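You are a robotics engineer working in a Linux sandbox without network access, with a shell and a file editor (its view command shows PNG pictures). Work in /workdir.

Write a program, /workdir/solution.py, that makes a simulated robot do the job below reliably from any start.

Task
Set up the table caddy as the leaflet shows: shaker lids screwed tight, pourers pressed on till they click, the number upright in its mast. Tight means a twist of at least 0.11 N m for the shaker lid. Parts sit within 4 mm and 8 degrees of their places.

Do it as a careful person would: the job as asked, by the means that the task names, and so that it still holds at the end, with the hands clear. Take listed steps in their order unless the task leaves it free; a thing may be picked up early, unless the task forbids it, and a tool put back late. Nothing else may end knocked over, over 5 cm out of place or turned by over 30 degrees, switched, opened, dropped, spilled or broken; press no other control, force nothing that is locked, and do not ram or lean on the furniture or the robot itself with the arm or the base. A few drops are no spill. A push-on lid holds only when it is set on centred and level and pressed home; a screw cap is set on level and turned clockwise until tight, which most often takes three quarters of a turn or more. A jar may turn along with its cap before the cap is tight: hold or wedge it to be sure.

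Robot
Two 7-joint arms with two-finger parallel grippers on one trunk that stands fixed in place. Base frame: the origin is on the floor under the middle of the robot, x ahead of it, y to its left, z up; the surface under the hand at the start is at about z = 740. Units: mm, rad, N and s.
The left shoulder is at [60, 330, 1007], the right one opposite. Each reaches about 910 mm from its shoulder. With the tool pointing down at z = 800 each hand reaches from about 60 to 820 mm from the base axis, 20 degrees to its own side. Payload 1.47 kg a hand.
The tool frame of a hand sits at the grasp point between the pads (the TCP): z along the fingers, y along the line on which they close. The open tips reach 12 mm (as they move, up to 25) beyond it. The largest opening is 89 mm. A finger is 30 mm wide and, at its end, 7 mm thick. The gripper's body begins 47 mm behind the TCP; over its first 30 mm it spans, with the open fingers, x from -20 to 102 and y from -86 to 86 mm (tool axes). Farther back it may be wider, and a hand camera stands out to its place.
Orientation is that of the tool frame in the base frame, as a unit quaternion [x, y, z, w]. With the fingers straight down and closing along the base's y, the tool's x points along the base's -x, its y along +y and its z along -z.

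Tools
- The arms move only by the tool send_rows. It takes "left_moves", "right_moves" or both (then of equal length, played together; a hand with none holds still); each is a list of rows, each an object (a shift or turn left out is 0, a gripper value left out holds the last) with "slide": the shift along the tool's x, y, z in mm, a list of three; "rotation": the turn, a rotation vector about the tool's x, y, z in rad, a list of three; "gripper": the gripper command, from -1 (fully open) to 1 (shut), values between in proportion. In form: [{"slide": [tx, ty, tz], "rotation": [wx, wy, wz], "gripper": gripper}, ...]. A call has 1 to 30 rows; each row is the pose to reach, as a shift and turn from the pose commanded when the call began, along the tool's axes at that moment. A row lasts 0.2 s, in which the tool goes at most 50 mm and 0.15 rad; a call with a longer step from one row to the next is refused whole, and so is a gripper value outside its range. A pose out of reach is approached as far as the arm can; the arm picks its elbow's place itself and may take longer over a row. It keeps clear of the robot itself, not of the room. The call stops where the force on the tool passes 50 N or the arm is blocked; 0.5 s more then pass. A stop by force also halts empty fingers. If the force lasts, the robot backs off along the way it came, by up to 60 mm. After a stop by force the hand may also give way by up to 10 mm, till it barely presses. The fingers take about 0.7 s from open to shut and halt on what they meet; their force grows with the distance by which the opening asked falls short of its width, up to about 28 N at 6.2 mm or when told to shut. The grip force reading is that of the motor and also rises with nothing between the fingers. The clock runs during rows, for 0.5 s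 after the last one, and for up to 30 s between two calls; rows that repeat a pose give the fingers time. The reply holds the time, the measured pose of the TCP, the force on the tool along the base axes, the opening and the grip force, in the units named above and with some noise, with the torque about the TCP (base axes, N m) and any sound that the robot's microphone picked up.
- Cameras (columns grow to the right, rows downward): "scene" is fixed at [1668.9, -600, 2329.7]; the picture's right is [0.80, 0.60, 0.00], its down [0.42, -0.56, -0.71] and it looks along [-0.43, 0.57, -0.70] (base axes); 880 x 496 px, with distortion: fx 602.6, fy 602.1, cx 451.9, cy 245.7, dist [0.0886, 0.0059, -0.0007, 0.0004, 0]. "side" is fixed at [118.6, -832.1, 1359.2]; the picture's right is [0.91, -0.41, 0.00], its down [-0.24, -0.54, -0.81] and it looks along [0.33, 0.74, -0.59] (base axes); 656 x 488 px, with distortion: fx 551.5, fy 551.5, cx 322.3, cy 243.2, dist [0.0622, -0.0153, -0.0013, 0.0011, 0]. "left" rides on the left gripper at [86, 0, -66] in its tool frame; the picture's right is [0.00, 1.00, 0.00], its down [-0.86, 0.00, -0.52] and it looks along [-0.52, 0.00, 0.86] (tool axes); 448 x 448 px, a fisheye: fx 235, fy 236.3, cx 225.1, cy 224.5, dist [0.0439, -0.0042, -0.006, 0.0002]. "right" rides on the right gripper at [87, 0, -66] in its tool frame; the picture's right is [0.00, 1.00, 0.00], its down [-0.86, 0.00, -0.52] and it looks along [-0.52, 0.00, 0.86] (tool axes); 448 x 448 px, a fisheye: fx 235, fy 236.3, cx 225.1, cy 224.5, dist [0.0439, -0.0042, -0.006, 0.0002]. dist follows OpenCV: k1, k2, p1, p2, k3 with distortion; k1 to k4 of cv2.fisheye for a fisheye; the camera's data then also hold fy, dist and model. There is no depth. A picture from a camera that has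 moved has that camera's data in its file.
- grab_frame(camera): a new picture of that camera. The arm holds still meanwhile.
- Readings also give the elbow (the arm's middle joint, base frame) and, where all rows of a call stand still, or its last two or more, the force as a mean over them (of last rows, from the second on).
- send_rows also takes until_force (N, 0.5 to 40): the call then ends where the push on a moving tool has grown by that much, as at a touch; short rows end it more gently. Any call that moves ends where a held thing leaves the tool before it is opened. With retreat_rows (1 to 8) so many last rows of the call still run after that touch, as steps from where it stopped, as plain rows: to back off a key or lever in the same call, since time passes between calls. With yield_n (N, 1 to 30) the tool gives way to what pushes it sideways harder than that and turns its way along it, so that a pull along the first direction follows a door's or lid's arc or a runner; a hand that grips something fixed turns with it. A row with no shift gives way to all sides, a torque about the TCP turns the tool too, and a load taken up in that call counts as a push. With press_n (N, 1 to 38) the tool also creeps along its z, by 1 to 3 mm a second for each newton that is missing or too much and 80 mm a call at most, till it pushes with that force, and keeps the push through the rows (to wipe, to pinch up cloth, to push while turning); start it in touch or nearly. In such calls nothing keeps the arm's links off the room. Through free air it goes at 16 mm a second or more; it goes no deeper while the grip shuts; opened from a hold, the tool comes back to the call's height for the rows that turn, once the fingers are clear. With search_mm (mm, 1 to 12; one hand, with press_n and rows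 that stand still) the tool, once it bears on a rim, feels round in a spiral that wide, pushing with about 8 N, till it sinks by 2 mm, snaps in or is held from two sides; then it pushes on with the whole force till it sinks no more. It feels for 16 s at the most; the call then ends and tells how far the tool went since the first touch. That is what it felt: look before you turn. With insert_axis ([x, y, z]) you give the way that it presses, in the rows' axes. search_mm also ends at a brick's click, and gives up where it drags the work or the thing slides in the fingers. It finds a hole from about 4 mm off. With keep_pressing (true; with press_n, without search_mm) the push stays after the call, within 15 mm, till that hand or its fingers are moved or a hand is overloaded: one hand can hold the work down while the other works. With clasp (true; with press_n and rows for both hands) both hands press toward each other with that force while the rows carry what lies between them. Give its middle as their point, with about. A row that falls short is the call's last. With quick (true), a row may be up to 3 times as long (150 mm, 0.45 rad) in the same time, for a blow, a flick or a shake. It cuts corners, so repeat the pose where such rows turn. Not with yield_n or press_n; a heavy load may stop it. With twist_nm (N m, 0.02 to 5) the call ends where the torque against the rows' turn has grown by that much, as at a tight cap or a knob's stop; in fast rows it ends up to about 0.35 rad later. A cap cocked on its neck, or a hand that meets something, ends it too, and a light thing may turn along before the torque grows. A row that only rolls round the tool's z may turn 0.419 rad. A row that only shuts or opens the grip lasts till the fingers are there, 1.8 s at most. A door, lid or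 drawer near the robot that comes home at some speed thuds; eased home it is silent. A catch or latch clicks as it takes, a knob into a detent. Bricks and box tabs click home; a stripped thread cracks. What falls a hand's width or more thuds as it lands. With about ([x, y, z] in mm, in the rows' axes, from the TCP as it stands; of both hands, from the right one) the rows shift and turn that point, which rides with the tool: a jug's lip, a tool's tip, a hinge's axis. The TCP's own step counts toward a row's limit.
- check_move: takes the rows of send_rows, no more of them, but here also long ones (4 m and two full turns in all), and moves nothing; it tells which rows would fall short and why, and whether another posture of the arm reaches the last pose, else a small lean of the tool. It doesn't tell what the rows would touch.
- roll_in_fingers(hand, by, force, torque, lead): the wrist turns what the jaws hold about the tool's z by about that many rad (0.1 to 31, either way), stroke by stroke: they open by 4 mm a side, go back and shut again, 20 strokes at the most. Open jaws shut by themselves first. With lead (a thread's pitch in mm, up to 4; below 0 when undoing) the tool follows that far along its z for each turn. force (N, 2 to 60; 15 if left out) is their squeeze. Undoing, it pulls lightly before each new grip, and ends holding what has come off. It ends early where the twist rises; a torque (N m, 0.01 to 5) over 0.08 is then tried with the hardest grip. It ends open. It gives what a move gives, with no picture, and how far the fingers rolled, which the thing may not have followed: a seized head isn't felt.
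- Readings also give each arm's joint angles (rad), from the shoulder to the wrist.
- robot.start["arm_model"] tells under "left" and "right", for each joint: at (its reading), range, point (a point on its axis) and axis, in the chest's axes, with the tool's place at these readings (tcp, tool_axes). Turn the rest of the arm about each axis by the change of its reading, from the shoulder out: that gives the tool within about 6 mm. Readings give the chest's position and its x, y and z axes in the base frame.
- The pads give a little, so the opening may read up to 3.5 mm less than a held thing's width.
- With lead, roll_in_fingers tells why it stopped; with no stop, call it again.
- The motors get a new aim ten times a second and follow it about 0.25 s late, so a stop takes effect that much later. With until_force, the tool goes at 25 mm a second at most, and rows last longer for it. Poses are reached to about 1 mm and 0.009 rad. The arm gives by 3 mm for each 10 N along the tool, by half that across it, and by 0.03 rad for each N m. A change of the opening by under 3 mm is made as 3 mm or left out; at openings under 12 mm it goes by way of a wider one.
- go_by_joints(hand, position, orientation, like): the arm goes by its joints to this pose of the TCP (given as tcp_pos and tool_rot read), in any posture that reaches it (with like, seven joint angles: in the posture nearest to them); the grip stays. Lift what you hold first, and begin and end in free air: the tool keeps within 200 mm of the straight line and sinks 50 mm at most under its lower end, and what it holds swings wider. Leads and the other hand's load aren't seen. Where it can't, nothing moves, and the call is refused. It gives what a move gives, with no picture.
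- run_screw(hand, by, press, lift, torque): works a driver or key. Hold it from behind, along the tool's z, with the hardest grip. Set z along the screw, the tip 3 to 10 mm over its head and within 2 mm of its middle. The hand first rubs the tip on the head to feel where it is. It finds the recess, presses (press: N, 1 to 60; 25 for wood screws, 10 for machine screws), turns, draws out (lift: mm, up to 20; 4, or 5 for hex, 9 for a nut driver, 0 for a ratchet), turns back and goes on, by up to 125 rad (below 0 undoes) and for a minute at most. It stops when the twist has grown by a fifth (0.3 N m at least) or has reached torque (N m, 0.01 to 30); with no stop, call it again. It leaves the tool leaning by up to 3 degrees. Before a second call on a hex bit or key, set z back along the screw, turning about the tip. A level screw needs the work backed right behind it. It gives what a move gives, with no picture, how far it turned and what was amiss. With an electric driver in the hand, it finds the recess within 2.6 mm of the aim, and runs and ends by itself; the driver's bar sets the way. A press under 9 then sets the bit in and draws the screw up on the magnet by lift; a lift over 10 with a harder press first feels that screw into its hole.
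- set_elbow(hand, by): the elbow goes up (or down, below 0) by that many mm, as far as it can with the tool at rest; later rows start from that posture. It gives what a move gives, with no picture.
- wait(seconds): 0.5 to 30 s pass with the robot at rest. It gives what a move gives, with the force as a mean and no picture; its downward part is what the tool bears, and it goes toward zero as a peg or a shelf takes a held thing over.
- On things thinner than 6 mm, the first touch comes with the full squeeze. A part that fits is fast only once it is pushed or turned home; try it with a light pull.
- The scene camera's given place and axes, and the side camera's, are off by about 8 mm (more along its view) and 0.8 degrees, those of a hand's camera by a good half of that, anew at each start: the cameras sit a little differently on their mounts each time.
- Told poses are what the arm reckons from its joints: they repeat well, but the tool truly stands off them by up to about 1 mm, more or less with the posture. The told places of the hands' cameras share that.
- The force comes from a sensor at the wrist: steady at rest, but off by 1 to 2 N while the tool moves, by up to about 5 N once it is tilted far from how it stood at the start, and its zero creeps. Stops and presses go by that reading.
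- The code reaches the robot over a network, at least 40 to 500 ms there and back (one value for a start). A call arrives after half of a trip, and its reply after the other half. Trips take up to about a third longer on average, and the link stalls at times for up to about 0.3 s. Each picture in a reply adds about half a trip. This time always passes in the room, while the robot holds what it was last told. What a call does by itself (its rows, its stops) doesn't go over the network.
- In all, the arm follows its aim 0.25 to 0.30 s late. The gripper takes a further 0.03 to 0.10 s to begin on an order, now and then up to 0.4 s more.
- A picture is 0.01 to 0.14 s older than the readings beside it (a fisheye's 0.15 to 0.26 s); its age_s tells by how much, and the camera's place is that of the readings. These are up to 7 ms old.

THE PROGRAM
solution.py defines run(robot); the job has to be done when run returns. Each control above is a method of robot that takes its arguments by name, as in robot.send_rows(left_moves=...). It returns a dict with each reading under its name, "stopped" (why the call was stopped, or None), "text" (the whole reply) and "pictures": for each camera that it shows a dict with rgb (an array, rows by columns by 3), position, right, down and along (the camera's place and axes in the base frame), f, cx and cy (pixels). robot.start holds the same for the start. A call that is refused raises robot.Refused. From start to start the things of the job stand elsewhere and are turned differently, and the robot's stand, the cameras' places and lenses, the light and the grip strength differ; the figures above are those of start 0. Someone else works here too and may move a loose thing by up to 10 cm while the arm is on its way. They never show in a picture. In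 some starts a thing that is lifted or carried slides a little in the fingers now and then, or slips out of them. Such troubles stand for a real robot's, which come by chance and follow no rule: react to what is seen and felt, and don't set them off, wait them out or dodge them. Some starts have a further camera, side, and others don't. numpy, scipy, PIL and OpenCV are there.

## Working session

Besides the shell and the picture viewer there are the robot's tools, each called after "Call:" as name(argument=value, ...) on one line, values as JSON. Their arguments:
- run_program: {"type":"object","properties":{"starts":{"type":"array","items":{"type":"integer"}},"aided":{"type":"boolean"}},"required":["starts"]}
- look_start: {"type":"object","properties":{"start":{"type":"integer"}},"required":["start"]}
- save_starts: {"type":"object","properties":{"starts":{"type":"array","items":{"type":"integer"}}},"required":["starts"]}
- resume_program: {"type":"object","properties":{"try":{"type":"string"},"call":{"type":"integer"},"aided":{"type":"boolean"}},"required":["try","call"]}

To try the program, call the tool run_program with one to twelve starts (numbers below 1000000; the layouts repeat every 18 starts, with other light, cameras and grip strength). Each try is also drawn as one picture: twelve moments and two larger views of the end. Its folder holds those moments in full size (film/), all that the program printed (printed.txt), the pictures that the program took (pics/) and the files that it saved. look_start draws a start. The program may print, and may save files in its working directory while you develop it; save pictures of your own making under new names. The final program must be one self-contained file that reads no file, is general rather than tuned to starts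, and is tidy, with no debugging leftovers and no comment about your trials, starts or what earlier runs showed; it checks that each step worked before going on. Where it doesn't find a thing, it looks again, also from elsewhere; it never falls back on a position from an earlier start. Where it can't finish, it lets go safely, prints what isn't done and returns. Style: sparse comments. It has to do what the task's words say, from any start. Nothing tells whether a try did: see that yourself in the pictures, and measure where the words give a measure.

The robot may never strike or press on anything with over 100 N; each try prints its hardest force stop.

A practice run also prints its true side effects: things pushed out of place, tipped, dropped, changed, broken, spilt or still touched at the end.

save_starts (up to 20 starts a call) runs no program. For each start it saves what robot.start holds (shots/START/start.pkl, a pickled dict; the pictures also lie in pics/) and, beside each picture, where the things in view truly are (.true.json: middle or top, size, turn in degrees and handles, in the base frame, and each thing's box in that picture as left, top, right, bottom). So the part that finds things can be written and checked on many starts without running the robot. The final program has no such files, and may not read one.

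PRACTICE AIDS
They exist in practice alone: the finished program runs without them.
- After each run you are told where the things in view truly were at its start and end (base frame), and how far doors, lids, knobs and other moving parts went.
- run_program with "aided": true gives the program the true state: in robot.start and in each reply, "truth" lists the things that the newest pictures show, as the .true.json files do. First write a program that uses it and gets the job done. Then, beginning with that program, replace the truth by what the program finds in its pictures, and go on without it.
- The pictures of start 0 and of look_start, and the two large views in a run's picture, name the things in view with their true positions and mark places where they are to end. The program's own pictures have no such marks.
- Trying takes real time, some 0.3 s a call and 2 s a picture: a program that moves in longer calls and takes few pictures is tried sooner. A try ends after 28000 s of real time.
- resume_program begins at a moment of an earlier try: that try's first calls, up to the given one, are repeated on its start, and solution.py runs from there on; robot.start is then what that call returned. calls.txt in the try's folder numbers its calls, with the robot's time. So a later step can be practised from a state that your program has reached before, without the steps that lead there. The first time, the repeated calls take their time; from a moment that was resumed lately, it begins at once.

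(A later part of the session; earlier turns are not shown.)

Call:
run_program(starts=[211,212,213,214,215,216,217,218])

```text
start 211: the program ran to its end; ended at 1734 s after 885 calls; force stops 0; side effects: none; picture: runs/074_start211/film.png
truly, at the start (base frame, mm): table caddy middle [669.0, 116.0, 756.0], turned 92.0 degrees; cheese shaker middle [487.0, 231.0, 777.0], turned 74.0 degrees; chili shaker middle [595.0, 327.0, 777.0], turned -149.0 degrees; herb shaker middle [509.0, 52.0, 777.0], turned -123.0 degrees; oil cruet middle [803.0, 291.0, 793.0], turned -161.0 degrees; vinegar cruet middle [727.0, 329.0, 793.0], turned -54.0 degrees; number mast middle [625.0, -135.0, 815.0], turned -57.0 degrees; table number card middle [672.0, -206.0, 776.0], turned -57.0 degrees; shaker lid middle [825.0, -296.0, 749.0], turned -157.0 degrees; shaker lid middle [520.0, -185.0, 749.0], turned 0.0 degrees; shaker lid middle [571.0, -335.0, 749.0], turned 105.0 degrees; pourer middle [522.0, -53.0, 755.0], turned -34.0 degrees; pourer middle [769.0, -394.0, 755.0], turned 86.0 degrees; number holder middle [650.0, -173.0, 751.0], turned -57.0 degrees; caddy leaflet middle [878.0, 23.0, 873.0], turned -85.0 degrees
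truly, at the end (base frame, mm): table caddy middle [668.0, 115.0, 756.0], turned 91.0 degrees; cheese shaker middle [705.0, 49.0, 785.0], turned 119.0 degrees; chili shaker middle [703.0, 116.0, 785.0], turned 103.0 degrees; herb shaker middle [702.0, 185.0, 785.0], turned 100.0 degrees; oil cruet middle [634.0, 46.0, 801.0], turned -131.0 degrees; vinegar cruet middle [631.0, 182.0, 801.0], turned -53.0 degrees; number mast middle [632.0, 115.0, 818.0], turned -89.0 degrees; table number card middle [632.0, 114.0, 907.0], turned 91.0 degrees; shaker lid middle [703.0, 116.0, 819.0], turned -129.0 degrees; shaker lid middle [705.0, 49.0, 819.0], turned 125.0 degrees; shaker lid middle [702.0, 185.0, 819.0], turned 149.0 degrees; pourer middle [634.0, 46.0, 863.0], turned 158.0 degrees; pourer middle [631.0, 182.0, 863.0], turned -38.0 degrees; portion collar middle [540.0, 480.0, 746.0], turned -90.0 degrees; portion collar middle [540.0, 545.0, 746.0], turned -90.0 degrees; guide bush middle [550.0, 620.0, 747.0], turned -90.0 degrees
Trouble: no grasp takes the pourer to its place

start 212: the program ran to its end; ended at 2186 s after 1134 calls; force stops 0; side effects: none; picture: runs/074_start212/film.png
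truly, at the start (base frame, mm): table caddy middle [660.0, -37.0, 756.0], turned -81.0 degrees; cheese shaker middle [648.0, 138.0, 777.0], turned 61.0 degrees; chili shaker middle [504.0, 98.0, 777.0], turned -36.0 degrees; herb shaker middle [696.0, 262.0, 777.0], turned -124.0 degrees; oil cruet middle [589.0, 268.0, 793.0], turned -13.0 degrees; vinegar cruet middle [725.0, 161.0, 793.0], turned -11.0 degrees; number mast middle [667.0, -216.0, 815.0], turned -99.0 degrees; table number card middle [654.0, -300.0, 776.0], turned -99.0 degrees; shaker lid middle [515.0, 12.0, 749.0], turned 80.0 degrees; shaker lid middle [567.0, -222.0, 749.0], turned -95.0 degrees; shaker lid middle [497.0, -184.0, 749.0], turned -5.0 degrees; pourer middle [497.0, -111.0, 755.0], turned 86.0 degrees; pourer middle [640.0, -411.0, 755.0], turned 26.0 degrees; number holder middle [660.0, -260.0, 751.0], turned -99.0 degrees
truly, at the end (base frame, mm): table caddy middle [663.0, -37.0, 756.0], turned -82.0 degrees; cheese shaker middle [619.0, 25.0, 785.0], turned 57.0 degrees; chili shaker middle [630.0, -41.0, 785.0], turned -141.0 degrees; herb shaker middle [640.0, -108.0, 785.0], turned 108.0 degrees; oil cruet middle [691.0, 36.0, 801.0], turned -63.0 degrees; vinegar cruet middle [711.0, -98.0, 801.0], turned -62.0 degrees; number mast middle [699.0, -31.0, 818.0], turned -82.0 degrees; table number card middle [700.0, -30.0, 907.0], turned 98.0 degrees; shaker lid middle [619.0, 25.0, 819.0], turned -9.0 degrees; shaker lid middle [630.0, -41.0, 819.0], turned -6.0 degrees; shaker lid middle [640.0, -108.0, 819.0], turned 99.0 degrees; pourer middle [691.0, 36.0, 863.0], turned 150.0 degrees; pourer middle [711.0, -98.0, 863.0], turned -72.0 degrees; portion collar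 middle [540.0, 480.0, 746.0], turned -90.0 degrees; portion collar middle [540.0, 545.0, 746.0], turned -90.0 degrees; guide bush middle [550.0, 620.0, 747.0], turned -90.0 degrees
Trouble: the card does not go into the slot
Trouble: the card cannot be set down as it is held
Trouble: the card is not where it was
Trouble: the card is not where it was

start 213: the program ran to its end; ended at 1191 s after 706 calls; force stops 0; side effects: none; picture: runs/074_start213/film.png
truly, at the start (base frame, mm): table caddy middle [455.0, -55.0, 756.0], turned -94.0 degrees; cheese shaker middle [445.0, 192.0, 777.0], turned -73.0 degrees; chili shaker middle [328.0, 71.0, 777.0], turned 16.0 degrees; herb shaker middle [492.0, 275.0, 777.0], turned -109.0 degrees; oil cruet middle [486.0, 102.0, 793.0], turned -147.0 degrees; vinegar cruet middle [343.0, 215.0, 793.0], turned -17.0 degrees; number mast middle [516.0, -218.0, 815.0], turned -89.0 degrees; table number card middle [517.0, -303.0, 776.0], turned -89.0 degrees; shaker lid middle [401.0, -390.0, 749.0], turned 31.0 degrees; shaker lid middle [302.0, -307.0, 749.0], turned -113.0 degrees; shaker lid middle [304.0, -43.0, 749.0], turned 73.0 degrees; pourer middle [606.0, -287.0, 755.0], turned -69.0 degrees; pourer middle [373.0, -198.0, 755.0], turned -4.0 degrees; caddy leaflet middle [666.0, 65.0, 873.0], turned -92.0 degrees; number holder middle [517.0, -263.0, 751.0], turned -89.0 degrees; pump knob middle [440.0, 435.0, 751.0], turned -90.0 degrees
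truly, at the end (base frame, mm): table caddy middle [457.0, -55.0, 756.0], turned -94.0 degrees; cheese shaker middle [428.0, 15.0, 785.0], turned -129.0 degrees; chili shaker middle [423.0, -52.0, 785.0], turned -111.0 degrees; herb shaker middle [417.0, -120.0, 785.0], turned 141.0 degrees; oil cruet middle [498.0, 11.0, 801.0], turned -147.0 degrees; vinegar cruet middle [489.0, -125.0, 801.0], turned -17.0 degrees; number mast middle [494.0, -57.0, 818.0], turned -94.0 degrees; table number card middle [494.0, -58.0, 907.0], turned -94.0 degrees; shaker lid middle [423.0, -52.0, 819.0], turned -143.0 degrees; shaker lid middle [417.0, -120.0, 819.0], turned 55.0 degrees; shaker lid middle [428.0, 15.0, 819.0], turned -148.0 degrees; pourer middle [498.0, 11.0, 863.0], turned 139.0 degrees; pourer middle [489.0, -125.0, 863.0], turned 58.0 degrees; portion collar middle [340.0, 480.0, 746.0], turned -90.0 degrees; portion collar middle [340.0, 545.0, 746.0], turned -90.0 degrees; pump knob middle [440.0, 435.0, 751.0], turned -90.0 degrees
Trouble: the chili is not where it was

start 214: the program ran to its end; ended at 1016 s after 619 calls; force stops 0; side effects: none; picture: runs/074_start214/film.png
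truly, at the start (base frame, mm): table caddy middle [525.0, -142.0, 756.0], turned -92.0 degrees; cheese shaker middle [432.0, 80.0, 777.0], turned -168.0 degrees; chili shaker middle [379.0, -81.0, 777.0], turned 109.0 degrees; herb shaker middle [455.0, 227.0, 777.0], turned 50.0 degrees; oil cruet middle [592.0, 167.0, 793.0], turned -15.0 degrees; vinegar cruet middle [643.0, -148.0, 793.0], turned -96.0 degrees; number mast middle [567.0, -349.0, 815.0], turned -96.0 degrees; table number card middle [558.0, -434.0, 776.0], turned -96.0 degrees; shaker lid middle [390.0, -518.0, 749.0], turned -91.0 degrees; shaker lid middle [373.0, -221.0, 749.0], turned 50.0 degrees; shaker lid middle [545.0, -557.0, 749.0], turned -152.0 degrees; pourer middle [710.0, -511.0, 755.0], turned 90.0 degrees; pourer middle [653.0, -300.0, 755.0], turned 86.0 degrees; number holder middle [562.0, -394.0, 751.0], turned -96.0 degrees; pump knob middle [540.0, 335.0, 751.0], turned -90.0 degrees; portion collar middle [440.0, 380.0, 746.0], turned -90.0 degrees
truly, at the end (base frame, mm): table caddy middle [526.0, -142.0, 756.0], turned -92.0 degrees; cheese shaker middle [494.0, -74.0, 785.0], turned -171.0 degrees; chili shaker middle [493.0, -140.0, 785.0], turned 98.0 degrees; herb shaker middle [490.0, -209.0, 785.0], turned 44.0 degrees; oil cruet middle [566.0, -74.0, 801.0], turned -15.0 degrees; vinegar cruet middle [562.0, -211.0, 801.0], turned -96.0 degrees; number mast middle [564.0, -143.0, 818.0], turned -92.0 degrees; table number card middle [564.0, -142.0, 907.0], turned -93.0 degrees; shaker lid middle [490.0, -209.0, 819.0], turned -141.0 degrees; shaker lid middle [494.0, -74.0, 819.0], turned -143.0 degrees; shaker lid middle [493.0, -140.0, 819.0], turned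 78.0 degrees; pourer middle [566.0, -74.0, 863.0], turned -50.0 degrees; pourer middle [562.0, -211.0, 863.0], turned -41.0 degrees; portion collar middle [440.0, 445.0, 746.0], turned -90.0 degrees; portion collar middle [440.0, 380.0, 746.0], turned -90.0 degrees; guide bush middle [450.0, 520.0, 747.0], turned -90.0 degrees

start 215: the program ran to its end; ended at 1245 s after 619 calls; force stops 0; side effects: none; picture: runs/074_start215/film.png
truly, at the start (base frame, mm): table caddy middle [651.0, -31.0, 756.0], turned -97.0 degrees; cheese shaker middle [547.0, 135.0, 777.0], turned -6.0 degrees; chili shaker middle [497.0, 210.0, 777.0], turned 177.0 degrees; herb shaker middle [467.0, 104.0, 777.0], turned -14.0 degrees; oil cruet middle [633.0, 167.0, 793.0], turned 150.0 degrees; vinegar cruet middle [727.0, 251.0, 793.0], turned 134.0 degrees; number mast middle [709.0, -274.0, 815.0], turned -90.0 degrees; table number card middle [708.0, -359.0, 776.0], turned -90.0 degrees; shaker lid middle [552.0, -273.0, 749.0], turned 34.0 degrees; shaker lid middle [598.0, -188.0, 749.0], turned -107.0 degrees; shaker lid middle [439.0, 28.0, 749.0], turned -64.0 degrees; pourer middle [625.0, -433.0, 755.0], turned 94.0 degrees; pourer middle [516.0, -58.0, 755.0], turned 149.0 degrees; number holder middle [709.0, -319.0, 751.0], turned -90.0 degrees; caddy leaflet middle [888.0, 0.0, 873.0], turned -91.0 degrees
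truly, at the end (base frame, mm): table caddy middle [652.0, -31.0, 756.0], turned -97.0 degrees; cheese shaker middle [627.0, 40.0, 785.0], turned -19.0 degrees; chili shaker middle [618.0, -27.0, 785.0], turned -25.0 degrees; herb shaker middle [608.0, -95.0, 785.0], turned -133.0 degrees; oil cruet middle [697.0, 33.0, 801.0], turned 150.0 degrees; vinegar cruet middle [682.0, -102.0, 801.0], turned -177.0 degrees; number mast middle [689.0, -36.0, 818.0], turned -97.0 degrees; table number card middle [689.0, -36.0, 907.0], turned -97.0 degrees; shaker lid middle [618.0, -27.0, 819.0], turned 56.0 degrees; shaker lid middle [608.0, -95.0, 819.0], turned 150.0 degrees; shaker lid middle [627.0, 40.0, 819.0], turned 103.0 degrees; pourer middle [697.0, 33.0, 863.0], turned 149.0 degrees; pourer middle [682.0, -102.0, 863.0], turned -100.0 degrees; portion collar middle [540.0, 430.0, 746.0], turned -90.0 degrees; portion collar middle [540.0, 495.0, 746.0], turned -90.0 degrees; guide bush middle [550.0, 570.0, 747.0], turned -90.0 degrees

start 216: the program ran to its end; ended at 1028 s after 600 calls; force stops 0; side effects: none; picture: runs/074_start216/film.png
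truly, at the start (base frame, mm): table caddy middle [349.0, -108.0, 756.0], turned 173.0 degrees; cheese shaker middle [357.0, 268.0, 777.0], turned 34.0 degrees; chili shaker middle [524.0, 119.0, 777.0], turned 66.0 degrees; herb shaker middle [332.0, 129.0, 777.0], turned -65.0 degrees; oil cruet middle [370.0, 25.0, 793.0], turned 67.0 degrees; vinegar cruet middle [510.0, -9.0, 793.0], turned -47.0 degrees; number mast middle [503.0, -245.0, 815.0], turned -96.0 degrees; table number card middle [494.0, -330.0, 776.0], turned -96.0 degrees; shaker lid middle [322.0, -335.0, 749.0], turned -35.0 degrees; shaker lid middle [577.0, -235.0, 749.0], turned 84.0 degrees; shaker lid middle [410.0, -291.0, 749.0], turned -101.0 degrees; pourer middle [300.0, -265.0, 755.0], turned 7.0 degrees; pourer middle [383.0, -478.0, 755.0], turned 168.0 degrees; caddy leaflet middle [692.0, 30.0, 873.0], turned -88.0 degrees; number holder middle [499.0, -290.0, 751.0], turned -96.0 degrees
truly, at the end (base frame, mm): table caddy middle [348.0, -112.0, 756.0], turned 173.0 degrees; cheese shaker middle [420.0, -86.0, 785.0], turned 17.0 degrees; chili shaker middle [352.0, -78.0, 785.0], turned 40.0 degrees; herb shaker middle [285.0, -70.0, 785.0], turned -93.0 degrees; oil cruet middle [412.0, -159.0, 801.0], turned 67.0 degrees; vinegar cruet middle [276.0, -140.0, 801.0], turned -47.0 degrees; number mast middle [343.0, -149.0, 818.0], turned 173.0 degrees; table number card middle [343.0, -149.0, 907.0], turned -7.0 degrees; shaker lid middle [352.0, -78.0, 819.0], turned -154.0 degrees; shaker lid middle [420.0, -86.0, 819.0], turned -74.0 degrees; shaker lid middle [285.0, -70.0, 819.0], turned 127.0 degrees; pourer middle [412.0, -159.0, 863.0], turned -129.0 degrees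; pourer middle [276.0, -140.0, 863.0], turned -57.0 degrees; portion collar middle [340.0, 480.0, 746.0], turned -90.0 degrees; portion collar middle [340.0, 545.0, 746.0], turned -90.0 degrees; pump knob middle [440.0, 435.0, 751.0], turned -90.0 degrees

start 217: the program ran to its end; ended at 1400 s after 776 calls; force stops 0; side effects: none; picture: runs/074_start217/film.png
truly, at the start (base frame, mm): table caddy middle [629.0, -37.0, 756.0], turned -91.0 degrees; cheese shaker middle [749.0, -54.0, 777.0], turned 104.0 degrees; chili shaker middle [596.0, 263.0, 777.0], turned 101.0 degrees; herb shaker middle [720.0, 145.0, 777.0], turned 130.0 degrees; oil cruet middle [488.0, -92.0, 793.0], turned 13.0 degrees; vinegar cruet middle [559.0, 170.0, 793.0], turned -119.0 degrees; number mast middle [722.0, -267.0, 815.0], turned -110.0 degrees; table number card middle [693.0, -346.0, 776.0], turned -110.0 degrees; shaker lid middle [441.0, 86.0, 749.0], turned -144.0 degrees; shaker lid middle [574.0, -315.0, 749.0], turned 63.0 degrees; shaker lid middle [483.0, -210.0, 749.0], turned -44.0 degrees; pourer middle [466.0, -442.0, 755.0], turned -171.0 degrees; pourer middle [572.0, -199.0, 755.0], turned -145.0 degrees
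truly, at the end (base frame, mm): table caddy middle [632.0, -37.0, 756.0], turned -90.0 degrees; cheese shaker middle [596.0, 30.0, 785.0], turned -126.0 degrees; chili shaker middle [598.0, -37.0, 785.0], turned 66.0 degrees; herb shaker middle [597.0, -104.0, 785.0], turned 68.0 degrees; oil cruet middle [670.0, 32.0, 801.0], turned 13.0 degrees; vinegar cruet middle [669.0, -105.0, 801.0], turned -149.0 degrees; number mast middle [669.0, -37.0, 818.0], turned -90.0 degrees; table number card middle [669.0, -38.0, 907.0], turned -90.0 degrees; shaker lid middle [596.0, 30.0, 819.0], turned -164.0 degrees; shaker lid middle [598.0, -37.0, 819.0], turned -128.0 degrees; shaker lid middle [597.0, -104.0, 819.0], turned -114.0 degrees; pourer middle [669.0, -105.0, 863.0], turned -76.0 degrees; pourer middle [670.0, 32.0, 863.0], turned 142.0 degrees; portion collar middle [540.0, 480.0, 746.0], turned -90.0 degrees; portion collar middle [540.0, 545.0, 746.0], turned -90.0 degrees; guide bush middle [550.0, 620.0, 747.0], turned -90.0 degrees
Trouble: the card slipped out of the hand

start 218: the program ran to its end; ended at 2147 s after 1284 calls; force stops 0; side effects: tc cheese broken; picture: runs/074_start218/film.png
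truly, at the start (base frame, mm): table caddy middle [580.0, 44.0, 756.0], turned 3.0 degrees; cheese shaker middle [564.0, -154.0, 777.0], turned 171.0 degrees; chili shaker middle [623.0, 350.0, 777.0], turned -175.0 degrees; herb shaker middle [654.0, -142.0, 777.0], turned 123.0 degrees; oil cruet middle [704.0, 274.0, 793.0], turned 93.0 degrees; vinegar cruet middle [753.0, 166.0, 793.0], turned -63.0 degrees; number mast middle [719.0, -248.0, 815.0], turned -79.0 degrees; table number card middle [735.0, -331.0, 776.0], turned -79.0 degrees; shaker lid middle [504.0, -320.0, 749.0], turned -142.0 degrees; shaker lid middle [502.0, -416.0, 749.0], turned -140.0 degrees; shaker lid middle [610.0, -360.0, 749.0], turned 131.0 degrees; pourer middle [530.0, -247.0, 755.0], turned 161.0 degrees; pourer middle [746.0, -98.0, 755.0], turned -55.0 degrees; number holder middle [727.0, -292.0, 751.0], turned -79.0 degrees
truly, at the end (base frame, mm): table caddy middle [580.0, 45.0, 756.0], turned 3.0 degrees; cheese shaker middle [12297.0, -14789.0, -59965.0], turned 96.0 degrees; chili shaker middle [582.0, 10.0, 785.0], turned -175.0 degrees; herb shaker middle [650.0, 14.0, 785.0], turned 96.0 degrees; oil cruet middle [704.0, 274.0, 793.0], turned 93.0 degrees; vinegar cruet middle [753.0, 166.0, 793.0], turned -63.0 degrees; number mast middle [719.0, -248.0, 815.0], turned -79.0 degrees; table number card middle [735.0, -331.0, 776.0], turned -79.0 degrees; shaker lid middle [504.0, -320.0, 749.0], turned -142.0 degrees; shaker lid middle [503.0, -417.0, 749.0], turned -139.0 degrees; shaker lid middle [556.0, -126.0, 749.0], turned 25.0 degrees; pourer middle [530.0, -247.0, 755.0], turned 161.0 degrees; pourer middle [746.0, -98.0, 755.0], turned -55.0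 degrees; portion collar middle [540.0, 480.0, 746.0], turned -90.0 degrees; portion collar middle [540.0, 545.0, 746.0], turned -90.0 degrees; guide bush middle [550.0, 620.0, 747.0], turned -90.0 degrees
Trouble: the cheese slipped out of the hand
Trouble: not found: cheese
Trouble: the herbs is not where it was
Trouble: the lid does not sit on the neck
Trouble: the lid does not sit on the neck
Trouble: the lid does not sit on the neck
Trouble: the lid does not sit on the neck
Trouble: the lid does not sit on the neck
Trouble: the lid does not sit on the neck
Trouble: the lid slipped out of the hand
Trouble: the lid does not sit on the neck
Not done: lid tight on the cheese; lid tight on the chili; lid tight on the herbs; oil cruet in its well; vinegar cruet in its well; pourer clicked onto the oil; pourer clicked onto the vinegar; mast in its socket; number card in the mast; final check
```

View /workdir/runs/074_start218/film.png

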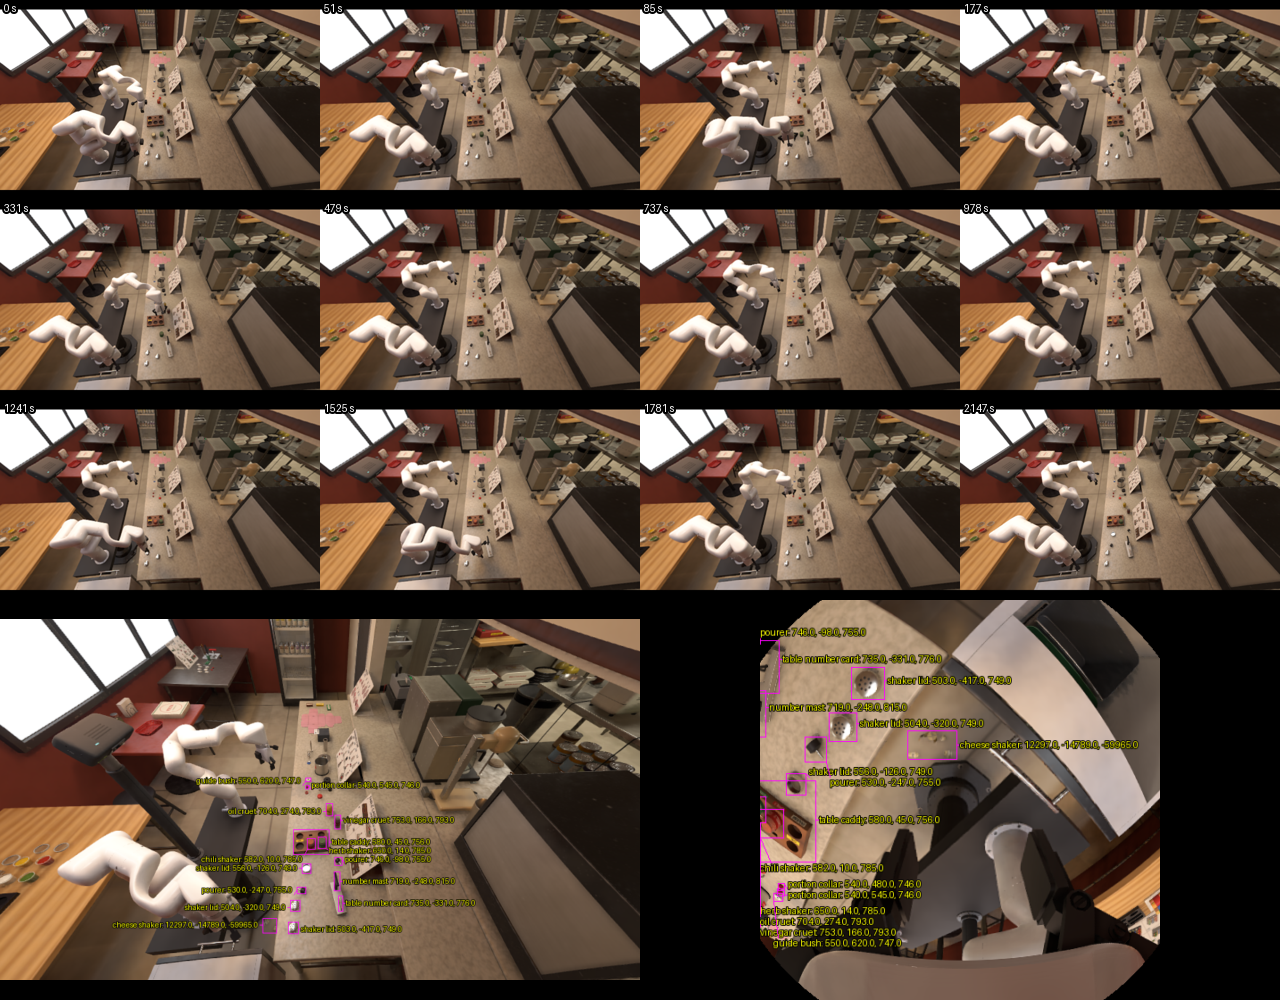

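```bash
cd /workdir && ls runs/074_start218 runs/074_start218/pics | head -70; sed -n 40,75p runs/074_start218/calls.txt | cut -c1-260
```

```text
runs/074_start218:
calls.txt
film
film.png
pics
printed.txt
solution.py

runs/074_start218/pics:
000_left.json
000_left.png
000_right.json
000_right.png
000_scene.json
000_scene.png
000_side.json
000_side.png
014_left.json
014_left.png
019_left.json
019_left.png
023_left.json
023_left.png
028_left.json
028_left.png
034_left.json
034_left.png
040_left.json
040_left.png
043_left.json
043_left.png
057_right.json
057_right.png
061_right.json
061_right.png
065_right.json
065_right.png
072_right.json
072_right.png
078_right.json
078_right.png
081_right.json
081_right.png
089_right.json
089_right.png
092_right.json
092_right.png
1001_left.json
1001_left.png
1006_left.json
1006_left.png
1011_left.json
1011_left.png
1014_left.json
1014_left.png
1025_right.json
1025_right.png
1028_right.json
1028_right.png
1032_right.json
1032_right.png
1038_right.json
1038_right.png
1043_right.json
1043_right.png
1046_right.json
1046_right.png
1054_right.json
1054_right.png
1057_right.json
40 55.7 s go_by_joints
41 56.5 s send_rows
42 58.1 s go_by_joints
43 60.1 s go_by_joints
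44 61.5 s go_by_joints
45 62.7 s go_by_joints
46 65.0 s send_rows
47 65.1 s grab_frame
48 66.4 s send_rows
49 68.1 s go_by_joints
50 68.2 s grab_frame
51 70.0 s go_by_joints
52 71.7 s go_by_joints
53 73.1 s send_rows
54 73.2 s grab_frame
55 74.4 s send_rows
56 75.8 s go_by_joints
57 77.3 s go_by_joints
58 78.7 s go_by_joints
59 78.8 s grab_frame
60 80.4 s go_by_joints
61 81.9 s go_by_joints
62 83.1 s go_by_joints
63 84.5 s send_rows
64 84.6 s grab_frame
65 85.9 s go_by_joints
66 87.1 s go_by_joints
67 87.2 s grab_frame
68 118.0 s send_rows
69 119.4 s go_by_joints
70 120.8 s go_by_joints
71 122.3 s go_by_joints
72 124.8 s send_rows
73 124.8 s grab_frame
74 126.2 s send_rows
75 129.0 s send_rows
```

```bash
cd /workdir && sed -n 72,100p runs/074_start218/calls.txt | cut -c1-200; ls runs/074_start218/pics | grep png | sort -n | sed -n 17,40p | tr '\n' ' '; ls runs/074_start218/film; cat src/40_hand.py
```

```text
72 124.8 s send_rows
73 124.8 s grab_frame
74 126.2 s send_rows
75 129.0 s send_rows
76 129.1 s grab_frame
77 131.0 s send_rows
78 132.6 s send_rows
79 133.9 s send_rows
80 135.4 s go_by_joints
81 136.9 s wait
82 138.8 s send_rows
83 140.3 s send_rows
84 141.6 s go_by_joints
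85 143.6 s go_by_joints
86 144.7 s go_by_joints
87 146.7 s go_by_joints
88 148.2 s go_by_joints
89 149.5 s go_by_joints
90 150.6 s go_by_joints
91 151.8 s go_by_joints
92 152.7 s send_rows
93 152.7 s grab_frame
94 154.9 s send_rows
95 157.1 s go_by_joints
96 160.4 s send_rows
97 160.4 s grab_frame
98 161.7 s send_rows
99 163.3 s go_by_joints
100 163.4 s grab_frame
081_right.png 089_right.png 092_right.png 112_left.png 117_left.png 120_left.png 125_left.png 130_left.png 136_left.png 139_left.png 150_right.png 154_right.png 158_right.png 164_right.png 169_right.png 172_right.png 179_right.png 182_right.png 185_right.png 189_right.png 192_right.png 195_right.png 208_left.png 211_left.png 00_0s.png
01_51s.png
02_85s.png
03_177s.png
04_331s.png
05_479s.png
06_737s.png
07_978s.png
08_1241s.png
09_1525s.png
10_1781s.png
11_2147s.png


# ---------------------------------------------------------------- an arm with its gripper

UPPER_ARM, FOREARM = 297.7, 351.2


def gripper_balls(opening):
    """Centres and radii of balls that cover the gripper, in tool axes."""
    finger = ([(x, 3.7, z, 4) for x in (-11, 0, 11) for z in (-4, -11)]
              + [(x, 6.5, z, 7) for x in (-8, 8) for z in (-19, -30)]
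              + [(x, 12, -42, 12) for x in (-4, 4)] + [(0, 26, -62, 17)])
    body = ([(0, y, -64, 21) for y in (-30, 0, 30)] + [(0, y, -100, 38) for y in (-22, 22)]
            + [(0, 0, z, 46) for z in (-135, -172, -210, -247)] + [(-42, 0, -118, 26)]
            + [(84, y, -66, 21) for y in (-10, 10)] + [(72, 0, -95, 22), (52, 0, -125, 26)])
    return np.array([(x, side * (opening / 2 + y), fingertip(opening) + z, radius)
                     for x, y, z, radius in finger for side in (-1, 1)] + body)


def load_balls(kind, hold):
    """Points that cover a held thing, as balls in tool axes."""
    points = np.vstack([ring(radius, z, step=12) if radius else oblong(2 * length, 2 * width, z, step=12)
                        for length, width, radius, low, high in SOLIDS[kind] for z in (low, (low + high) / 2)])[:, 0]
    return np.c_[hold[0] + points @ hold[1].T, np.zeros(len(points))]


def unit(vectors):
    return vectors / (np.linalg.norm(vectors, axis=-1, keepdims=True) + 1e-9)


def dot(a, b):
    return (a * b).sum(-1)


def between(start, end, step=40.0, turn=0.13):
    """Evenly spaced poses after start, up to end."""
    start, end = np.asarray(start, float), np.asarray(end, float)
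    count = int(max(np.linalg.norm(end[:3] - start[:3]) / step, np.linalg.norm(end[3:] - start[3:]) / turn)) + 1
    return list(np.linspace(start, end, count + 1)[1:])


class Hand:
    def __init__(self, robot, name):
        self.robot, self.name, self.reply = robot, name, robot.start
        self.side = 1 if name == 'left' else -1
        self.shoulder = np.array(robot.start['chest position']) + [60, 330 * self.side, 0]
        self.mount, self.tint = np.zeros(6), None
        self.held, self.hold, self.first_hold, self.picked = None, None, None, None
        self.aim, self.clicks, self.misses = (self.tcp, self.tool), 0, []

    def reading(self, key):
        return np.array(self.reply[f'{self.name}_{key}'], float)

    @property
    def tcp(self):
        return self.reading('tcp_pos')

    @property
    def tool(self):
        return Rotation.from_quat(self.reading('tool_rot')).as_matrix()

    @property
    def opening(self):
        return float(np.clip(self.reading('grip_width'), 0, OPEN))

    @property
    def force(self):
        return self.reading('mean force' if f'{self.name}_mean force' in self.reply else 'ft_force')

    @property
    def wrench(self):
        return np.r_[self.force, self.reading('wrist_torque')]

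    @property
    def pose(self):
        return np.r_[self.tcp, angles_of(self.tool)[:2]]

    @property
    def roll(self):
        return self.side * self.reading('joint angles')[6]

    def rows(self, poses):
        origin, tool = self.aim
        rows, last = [], np.zeros(3)
        for pose in poses:
            turn = Rotation.from_matrix(tool.T @ tool_of(pose)).as_rotvec()
            last = min(turn, turn - 2 * PI * unit(turn), key=lambda vector: np.linalg.norm(vector - last))
            rows.append({'slide': ((pose[:3] - origin) @ tool).tolist(), 'rotation': last.tolist()})
        return rows

    def call(self, rows, **options):
        origin, tool = self.aim
        if 'slide' in rows[-1]:
            origin, tool = origin + tool @ rows[-1]['slide'], tool @ turned(rows[-1]['rotation'])
        reply = self.robot.send_rows(**{f'{self.name}_moves': rows}, **options)
        return self.take_in(reply, None if 'press_n' in options else (origin, tool))

    def swing(self, pose):
        """Goes by the joints to a pose nearby, so that the elbow stays up and the shoulder does not wind."""
        _, bend, roll, forearm = self.posture(pose)
        wrist, tool = forearm[0] - self.shoulder, tool_of(pose)
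        elbow = wrist + FOREARM * unit(forearm[1] - forearm[0])
        pan, tilt = np.arctan2(wrist[1], wrist[0]), np.arctan2(elbow[:2] @ unit(wrist[:2]), elbow[2])
        fold = np.arccos(0.999 * unit(elbow) @ unit(wrist - elbow))
        like = np.array([-self.side * pan, tilt - 0.18, 0, fold + 0.45, 0, bend, self.side * roll])
        try:
            reply = self.robot.go_by_joints(hand=self.name, position=pose[:3].tolist(), like=like.tolist(),
                                            orientation=Rotation.from_matrix(tool).as_quat().tolist())
        except self.robot.Refused:
            return self.line_to(pose)
        return self.take_in(reply, (pose[:3], tool))

    def take_in(self, reply, aim):
        """Notes the outcome of a move; returns why it was stopped, if it was."""
        self.reply, stopped = reply, reply['stopped'] or ''
        short = stopped or any('out of reach' in key for key in reply)
        self.aim = aim if aim and not short else (self.tcp, self.tool)
        self.clicks += 'snap' in str(self.reply.get('heard'))
        if self.held:
            thing = self.held
            thing.position, thing.frame = self.tcp + self.tool @ self.hold[0], self.tool @ self.hold[1]
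            if 'left the tool' in stopped:
                self.reply = self.robot.wait(seconds=1)
            if self.opening < 1:
                self.held = None
                raise Trouble(f'the {thing.name} slipped out of the hand')
        return stopped

    def follow(self, poses, **options):
        for first in range(0, len(poses), 20):
            part = list(poses[first:first + 20])
            stopped = self.call(self.rows(part + part[-1:] * 2), **options)
            if stopped:
                return stopped
            if np.linalg.norm(self.aim[0] - part[-1][:3]) > 8 or np.abs(self.aim[1] - tool_of(part[-1])).max() > 0.08:
                return 'out of reach'
        return None

    def near(self, pose):
        """The present pose, with its yaw counted from the side of this one."""
        here = self.pose
        here[3] = pose[3] + wrap(here[3] - pose[3])
        return here

    def line_to(self, pose, step=30.0, **options):
        start = np.r_[self.near(pose), angles_of(self.tool)[2]]
        return self.follow(between(start, np.r_[pose, 0], step), **options)

    def expect_free(self, stopped, goal):
        if stopped:
            self.misses.append(goal)
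            raise Trouble(f'the {self.name} hand was stopped: {stopped}')

    def move(self, pose, step=30.0, **options):
        self.expect_free(self.line_to(pose, step, **options), pose)

    def grip(self, opening):
        self.call([{'gripper': 1 - 2 * opening / OPEN}])
        if abs(self.opening - opening) > 2:
            self.call([{}] * 2)

    def check_grip(self):
        if self.opening < self.held.width - 4.2:
            raise Trouble(f'the {self.held.name} has slid in the fingers')

    def search(self):
        """Feels round for the hole on whose rim the held thing stands."""
        self.call([{}] * 3, press_n=6, search_mm=4, insert_axis=(-UP @ self.tool).tolist())
        self.line_to(raised(self.pose, -3), 0.7, until_force=1)

    def look(self):
        if np.linalg.norm(self.aim[0] - self.tcp) > 1.2:
            self.aim = self.tcp, self.tool
        picture = self.robot.grab_frame(camera=self.name)['pictures'][self.name]
        view = View(picture, self.tcp, self.tool, self.opening, self.mount)
        view.balance(np.median(unit(view.counter_colours()), 0) if self.tint is None else self.tint)
        return view

    def calibrate(self, views):
        tint = np.median(unit(np.vstack([view.counter_colours() for view in views])), 0)
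        for view in views:
            view.balance(tint)
        self.mount, self.tint = calibrate(views), tint

    def posture(self, poses):
        """With the elbow up: the room to spare toward full reach and toward both shoulders, the bend of the wrist,
        the roll of the last joint and balls along the forearm."""
        tool = tool_of(poses)
        along = tool[..., 2]
        flange = poses[..., :3] - 247 * along - self.shoulder
        outward = unit(flange - dot(flange, along)[..., None] * along)
        wrist = flange - 76 * outward
        stretch = np.linalg.norm(wrist, axis=-1)
        corner = np.arccos(np.clip((stretch ** 2 + FOREARM ** 2 - UPPER_ARM ** 2) / (2 * FOREARM * stretch), -1, 1))
        bend = np.arctan2(-dot(wrist, along), dot(wrist, outward)) + 77.25 * DEG - corner
        roll = np.arctan2(dot(outward, tool[..., 1]), dot(outward, tool[..., 0]))
        back = unit(-wrist)
        forearm = np.cos(corner)[..., None] * back + np.sin(corner)[..., None] * unit(UP - back[..., 2:] * back)
        apart = np.hypot(flange[..., 0], flange[..., 1] + 660 * self.side)
        spare = np.min([UPPER_ARM + FOREARM - stretch, stretch - 163, apart - 195], 0)
        return spare, bend, roll, self.shoulder + wrist[..., None, :] + forearm[..., None, :] * [[0], [70], [140]]

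    def strain(self, poses):
        """How awkward poses are for the arm, or near to one that failed; infinite where they are out of its reach."""
        spare, bend, roll, _ = self.posture(poses)
        cost = (3 * np.exp(-np.maximum(spare, 0) / 25) + 6 * np.maximum(0.65 - bend, 0) + 3 * np.maximum(bend - 2.1, 0)
                + 1.5 * np.maximum(np.abs(roll) - 1.6, 0) ** 2)
        for miss in self.misses:
            off = poses[..., :5] - miss
            off = np.concatenate([off[..., :3] / 60, wrap(off[..., 3:]) / (0.7, 0.35)], -1)
            cost = cost + 4 * np.exp(-dot(off, off))
        return np.where((spare > 6) & (bend > 0.25) & (bend < 2.7) & (np.abs(roll) < 2.8), cost, np.inf)

    def gaps(self, poses, things, opening, load=None):
        """For each pose, how far the hand and its load stay from each thing and, last, from the counter."""
        balls = gripper_balls(opening) if load is None else np.vstack([gripper_balls(opening), load])
        centres = poses[..., None, :3] + np.einsum('...ij,nj->...ni', tool_of(poses), balls[:, :3])
        centres = np.concatenate([centres, self.posture(poses)[3]], -2).astype(np.float32)
        radii = np.r_[balls[:, 3], 55, 55, 55]
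        return np.stack([(thing.distance(centres) - radii).min(-1) for thing in things]
                        + [(centres[..., 2] - radii).min(-1) - TABLE], -1)

    def routes(self, start, goal, things, opening, load, margin, roll=None):
        """Ways from start to goal that rise over all things in between, the best first."""
        found, least = [], min(self.posture(start)[0] - 5, 0)
        roll = self.posture(start)[2] if roll is None else roll
        for turn, level in product((0, -2 * PI, 2 * PI), (False, True)):
            end = np.r_[goal[:3], start[3] + wrap(goal[3] - start[3]) + turn, goal[4]]
            stops = [start, end]
            if level:
                stops[1:1] = [np.r_[0.8 * a[:3] + 0.2 * b[:3], a[3], 0] for a, b in ((start, end), (end, start))]
            straight = np.array([start] + [pose for a, b in zip(stops, stops[1:]) for pose in between(a, b, 28)])
            share = np.linspace(0, 1, len(straight))
            for pull in (0, 70, 150, 240):
                path = straight - np.outer(np.sin(PI * share) * pull, [1, 0, 0, 0, 0])
                rolls = np.unwrap(self.posture(path)[2])
                rolls += roll + wrap(rolls[0] - roll) - rolls[0]
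                wound = np.abs(rolls).max() > max(2.9, abs(rolls[0]) + 0.05)
                if wound or path[:, 0].min() < min(start[0], goal[0], 280) - 1:
                    continue
                lifts = np.arange(0, 300, 12.0)
                tight = self.gaps(stacked(path, lifts), things, opening, load).min(-1) < margin
                floor = path[:, 2] + np.where(tight, lifts + 12, 0).max(1)
                floor = (floor - 14 * np.maximum(np.abs(share - share[:, None]) * (len(share) - 1) - 2, 0)).max(1)
                path[:, 2] = np.minimum(np.maximum.accumulate(floor), np.maximum.accumulate(floor[::-1])[::-1])
                spare, bend, _, _ = self.posture(path)
                if not tight[:, -1].any() and spare.min() > least and bend.min() > min(0.15, bend[0] - 0.02):
                    strain = 60 * np.exp(-spare.min() / 20) + 60 * max(0.4 - bend.min(), 0)
                    found.append((path[:, 2].mean() + 0.25 * pull + 20 * level + strain, path))
                    if path[:, 2].max() < max(start[2], goal[2]) + 60 and strain < 14:
                        break
        return [path for _, path in sorted(found, key=lambda entry: entry[0])]

    def route(self, goal, things, load):
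        for margin in 32 if self.held else 40, 22, 14:
            paths = self.routes(self.pose, goal, things, self.opening, load, margin, self.roll)
            if paths:
                return paths[0]
        return None

    def back_out(self, things, load):
        """Goes to a pose nearby from which the arm can rise freely."""
        start = self.pose
        ends = np.array([shifted(start, far * heading(way) + up * UP) + [0, 0, 0, 0, lean]
                         for far, way, up, lean in product((50, 120), YAWS[::3], (0, 50), (0, -start[4]))])
        lines = np.linspace(start, ends, 7, axis=1)
        room = self.gaps(lines, things, self.opening, load).min(-1)
        costs = self.strain(lines[:, -1]) + self.strain(raised(lines[:, -1], 120)) - np.minimum(room[:, -1], 30) / 10
        costs[room[:, 1:].min(1) < min(room[0, 0], 10) - 1] = np.inf
        if np.isfinite(costs).any():
            self.line_to(ends[costs.argmin()], 10, until_force=12)

    def travel(self, goal, things):
        """Goes to a pose: straight up, across above everything on the way, and straight down."""
        load = load_balls(self.held.kind, self.hold) if self.held else None
        path = self.route(goal, things, load)
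        if path is None:
            self.back_out(things, load)
            path = self.route(goal, things, load)
        if path is None:
            self.misses.append(goal)
            raise Trouble(f'the {self.name} hand has no way there')
        if path[0, 2] > self.tcp[2] + 4:
            stopped = self.line_to(path[0])
            self.expect_free(self.swing(path[0]) if stopped == 'out of reach' else stopped, goal)
        for leg in np.array_split(path[1:], (len(path) + 3) // 5):
            self.expect_free(self.swing(leg[-1]), goal)
        if path[-1, 2] > goal[2] + 1:
            self.move(goal, 30 if path[-1, 2] > goal[2] + 150 else 5, until_force=12)
```

```bash
cd /workdir && cat dev/stock.py; cat runs/074_start218/pics/112_left.json; echo; sed -n 1,60p src/20_view.py; ls runs/074_start218/pics | grep png | sort -n | sed -n 5,90p | tr '\n' ' '; nproc
```

```text
from f import *
def scene_at(F,b):
    f=[f for f in F if max(f['views'])<b][-1]; sc=Scene([Thing(*t) for t in f['things']]); sc.corner=sc.get('shelf').position-FROM_CORNER['shelf']
    for t in sc.things:
        for n,foot in SEATS.get(t.name,{}).items():
            if sc.get(n) and np.linalg.norm(sc.get(n).point(*foot)-t.position)<5: t.base=sc.get(n); t.base.closed=t.base.kind in JARS
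    return sc
def surveys(run):
    import re
    a=None;out=[]
    for l in open(rdir(run)+'/notes.txt'):
        m=re.search(r'  look (\d+)',l)
        if m: last=int(m[1])
        if '== clear' in l: a=True
        if '] stock' in l:
            if a is True: a=last-11
            out.append((a,last+1))
    return out
acc=Scene.accept
def accept(s,options,least):
    o=sorted([x for x in options if x[1].name in s.lacking() and s.has_room(x[1])],key=lambda x:-x[0])[:2]
    if least!=PLAIN and o: print('   ',least,*['%s/%d %.2f %s'%(t.name,t.pitch,sc_,t.point(z=t.height/2).round()) for sc_,t in o])
    acc(s,options,least)
Scene.accept=accept
def one(x):
    run,(a,b)=x; import io,contextlib; o=io.StringIO()
    with contextlib.redirect_stdout(o):
        L,F=load_run(run); vs=[rview(L,i) for i in range(a,b)]; sc=scene_at(F,b); c=sc.get('caddy'); t=time.time()
        sc.take_stock(vs,fit(vs,caddy_shape,standing(TABLE),np.r_[c.position[:2],c.yaw],(6,6,3*DEG))); print(run,a,b,sc.lacking(),'%.0fs'%(time.time()-t))
    return o.getvalue()
if __name__=='__main__':
    from multiprocessing import Pool
    S=surveys(sys.argv[1]); print(S)
    for r in Pool(2).map(one,[(sys.argv[1],S[int(i)]) for i in sys.argv[2:]]): print(r,end='')
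{"position": [593.8, -1.4, 1140.3], "right": [0.0049, -1.0, -0.0002], "down": [-0.9335, -0.0047, 0.3587], "along": [-0.3587, -0.0015, -0.9335], "f": 235.0, "cx": 225.1, "cy": 224.5, "fy": 236.3, "dist": [0.0439, -0.0042, -0.006, 0.0002], "model": "fisheye", "age_s": 0.241}


# ---------------------------------------------------------------- pictures

def fingertip(opening):
    return np.sqrt(55 ** 2 - (opening / 2 - 9) ** 2) - 30


def finger_prisms(opening):
    """Corners of the convex pieces of both fingers, in tool axes."""
    pad = [(0, 0), (7.5, 0), (7.5, -38), (0, -38)]
    back = [(7, -12), (13, -12), (22, -42), (0, -52), (0, -38)]
    link = [(0, -45), (22, -38), (42, -54), (42, -76), (-12, -76)]
    return [np.array([(x, side * (opening / 2 + y), fingertip(opening) + z) for y, z in piece for x in (-15, 15)])
            for piece in (pad, back, link) for side in (-1, 1)]


class View:
    """A picture of a hand's fisheye, with the geometry to measure in it."""

    def __init__(self, picture, tcp, tool, opening, mount):
        self.rgb = picture['rgb'].astype(np.float32)
        self.white = np.ones(3, np.float32)
        self.tcp, self.tool = tcp, tool
        frame = np.array([picture['right'], picture['down'], picture['along']], float).T
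        self.told = np.array(picture['position'], float), Rotation.from_matrix(frame).as_matrix()
        self.focal = np.array([picture['f'], picture['fy']])
        self.centre = np.array([picture['cx'], picture['cy']])
        self.dist = np.array(picture['dist'])
        self.correct(mount)
        self.free = np.zeros(self.rgb.shape[:2], np.uint8)
        cv2.circle(self.free, tuple(self.centre.astype(int).tolist()), 236, 1, -1)
        self.free[:3] = self.free[:, :3] = self.free[:, -3:] = self.free[352:] = 0
        for corners in finger_prisms(opening):
            hull = cv2.convexHull(self.project(tcp + corners @ tool.T).astype(np.int32))
            cv2.fillConvexPoly(self.free, hull, 0)
            cv2.polylines(self.free, [hull], True, 0, 18)

    def correct(self, mount):
        """Applies the camera's mounting error: a shift in mm and a turn in hundredths of a rad."""
        place, frame = self.told
        self.eye = place + frame @ mount[:3]
        self.frame = frame @ turned(mount[3:] / 100)

    def project(self, points):
        q = (points - self.eye) @ self.frame
        off = np.hypot(q[..., 0], q[..., 1]) + 1e-9
        angle = np.minimum(np.arctan2(off, q[..., 2]), 1.45)
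        bent = angle * np.polyval(np.r_[self.dist[::-1], 1], angle ** 2)
        return q[..., :2] * (bent / off)[..., None] * self.focal + self.centre

    def read(self, pixels):
        """Colours at these pixels, with the counter as white, and whether the gripper leaves them free."""
        grid = pixels.reshape(-1, pixels.shape[-2], 2).astype(np.float32)
        colour = cv2.remap(self.rgb, grid, None, cv2.INTER_CUBIC) / self.white
        free = cv2.remap(self.free, grid, None, cv2.INTER_NEAREST) > 0
        return np.maximum(colour, 0).reshape(*pixels.shape[:-1], 3), free.reshape(pixels.shape[:-1])

    def glare(self, colour):
        return (colour * self.white).mean(-1) > 242
014_left.png 019_left.png 023_left.png 028_left.png 034_left.png 040_left.png 043_left.png 057_right.png 061_right.png 065_right.png 072_right.png 078_right.png 081_right.png 089_right.png 092_right.png 112_left.png 117_left.png 120_left.png 125_left.png 130_left.png 136_left.png 139_left.png 150_right.png 154_right.png 158_right.png 164_right.png 169_right.png 172_right.png 179_right.png 182_right.png 185_right.png 189_right.png 192_right.png 195_right.png 208_left.png 211_left.png 214_left.png 218_left.png 221_left.png 224_left.png 231_left.png 235_left.png 238_left.png 243_left.png 248_left.png 253_left.png 256_left.png 268_right.png 271_right.png 276_right.png 281_right.png 286_right.png 289_right.png 299_left.png 302_left.png 311_left.png 314_left.png 318_left.png 331_right.png 344_left.png 348_left.png 351_left.png 355_left.png 360_left.png 365_left.png 369_left.png 379_right.png 382_right.png 386_right.png 392_right.png 397_right.png 400_right.png 409_right.png 412_right.png 419_right.png 423_right.png 427_right.png 434_right.png 437_right.png 445_right.png 454_right.png 462_right.png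 471_right.png 495_left.png 499_left.png 502_left.png 2
```

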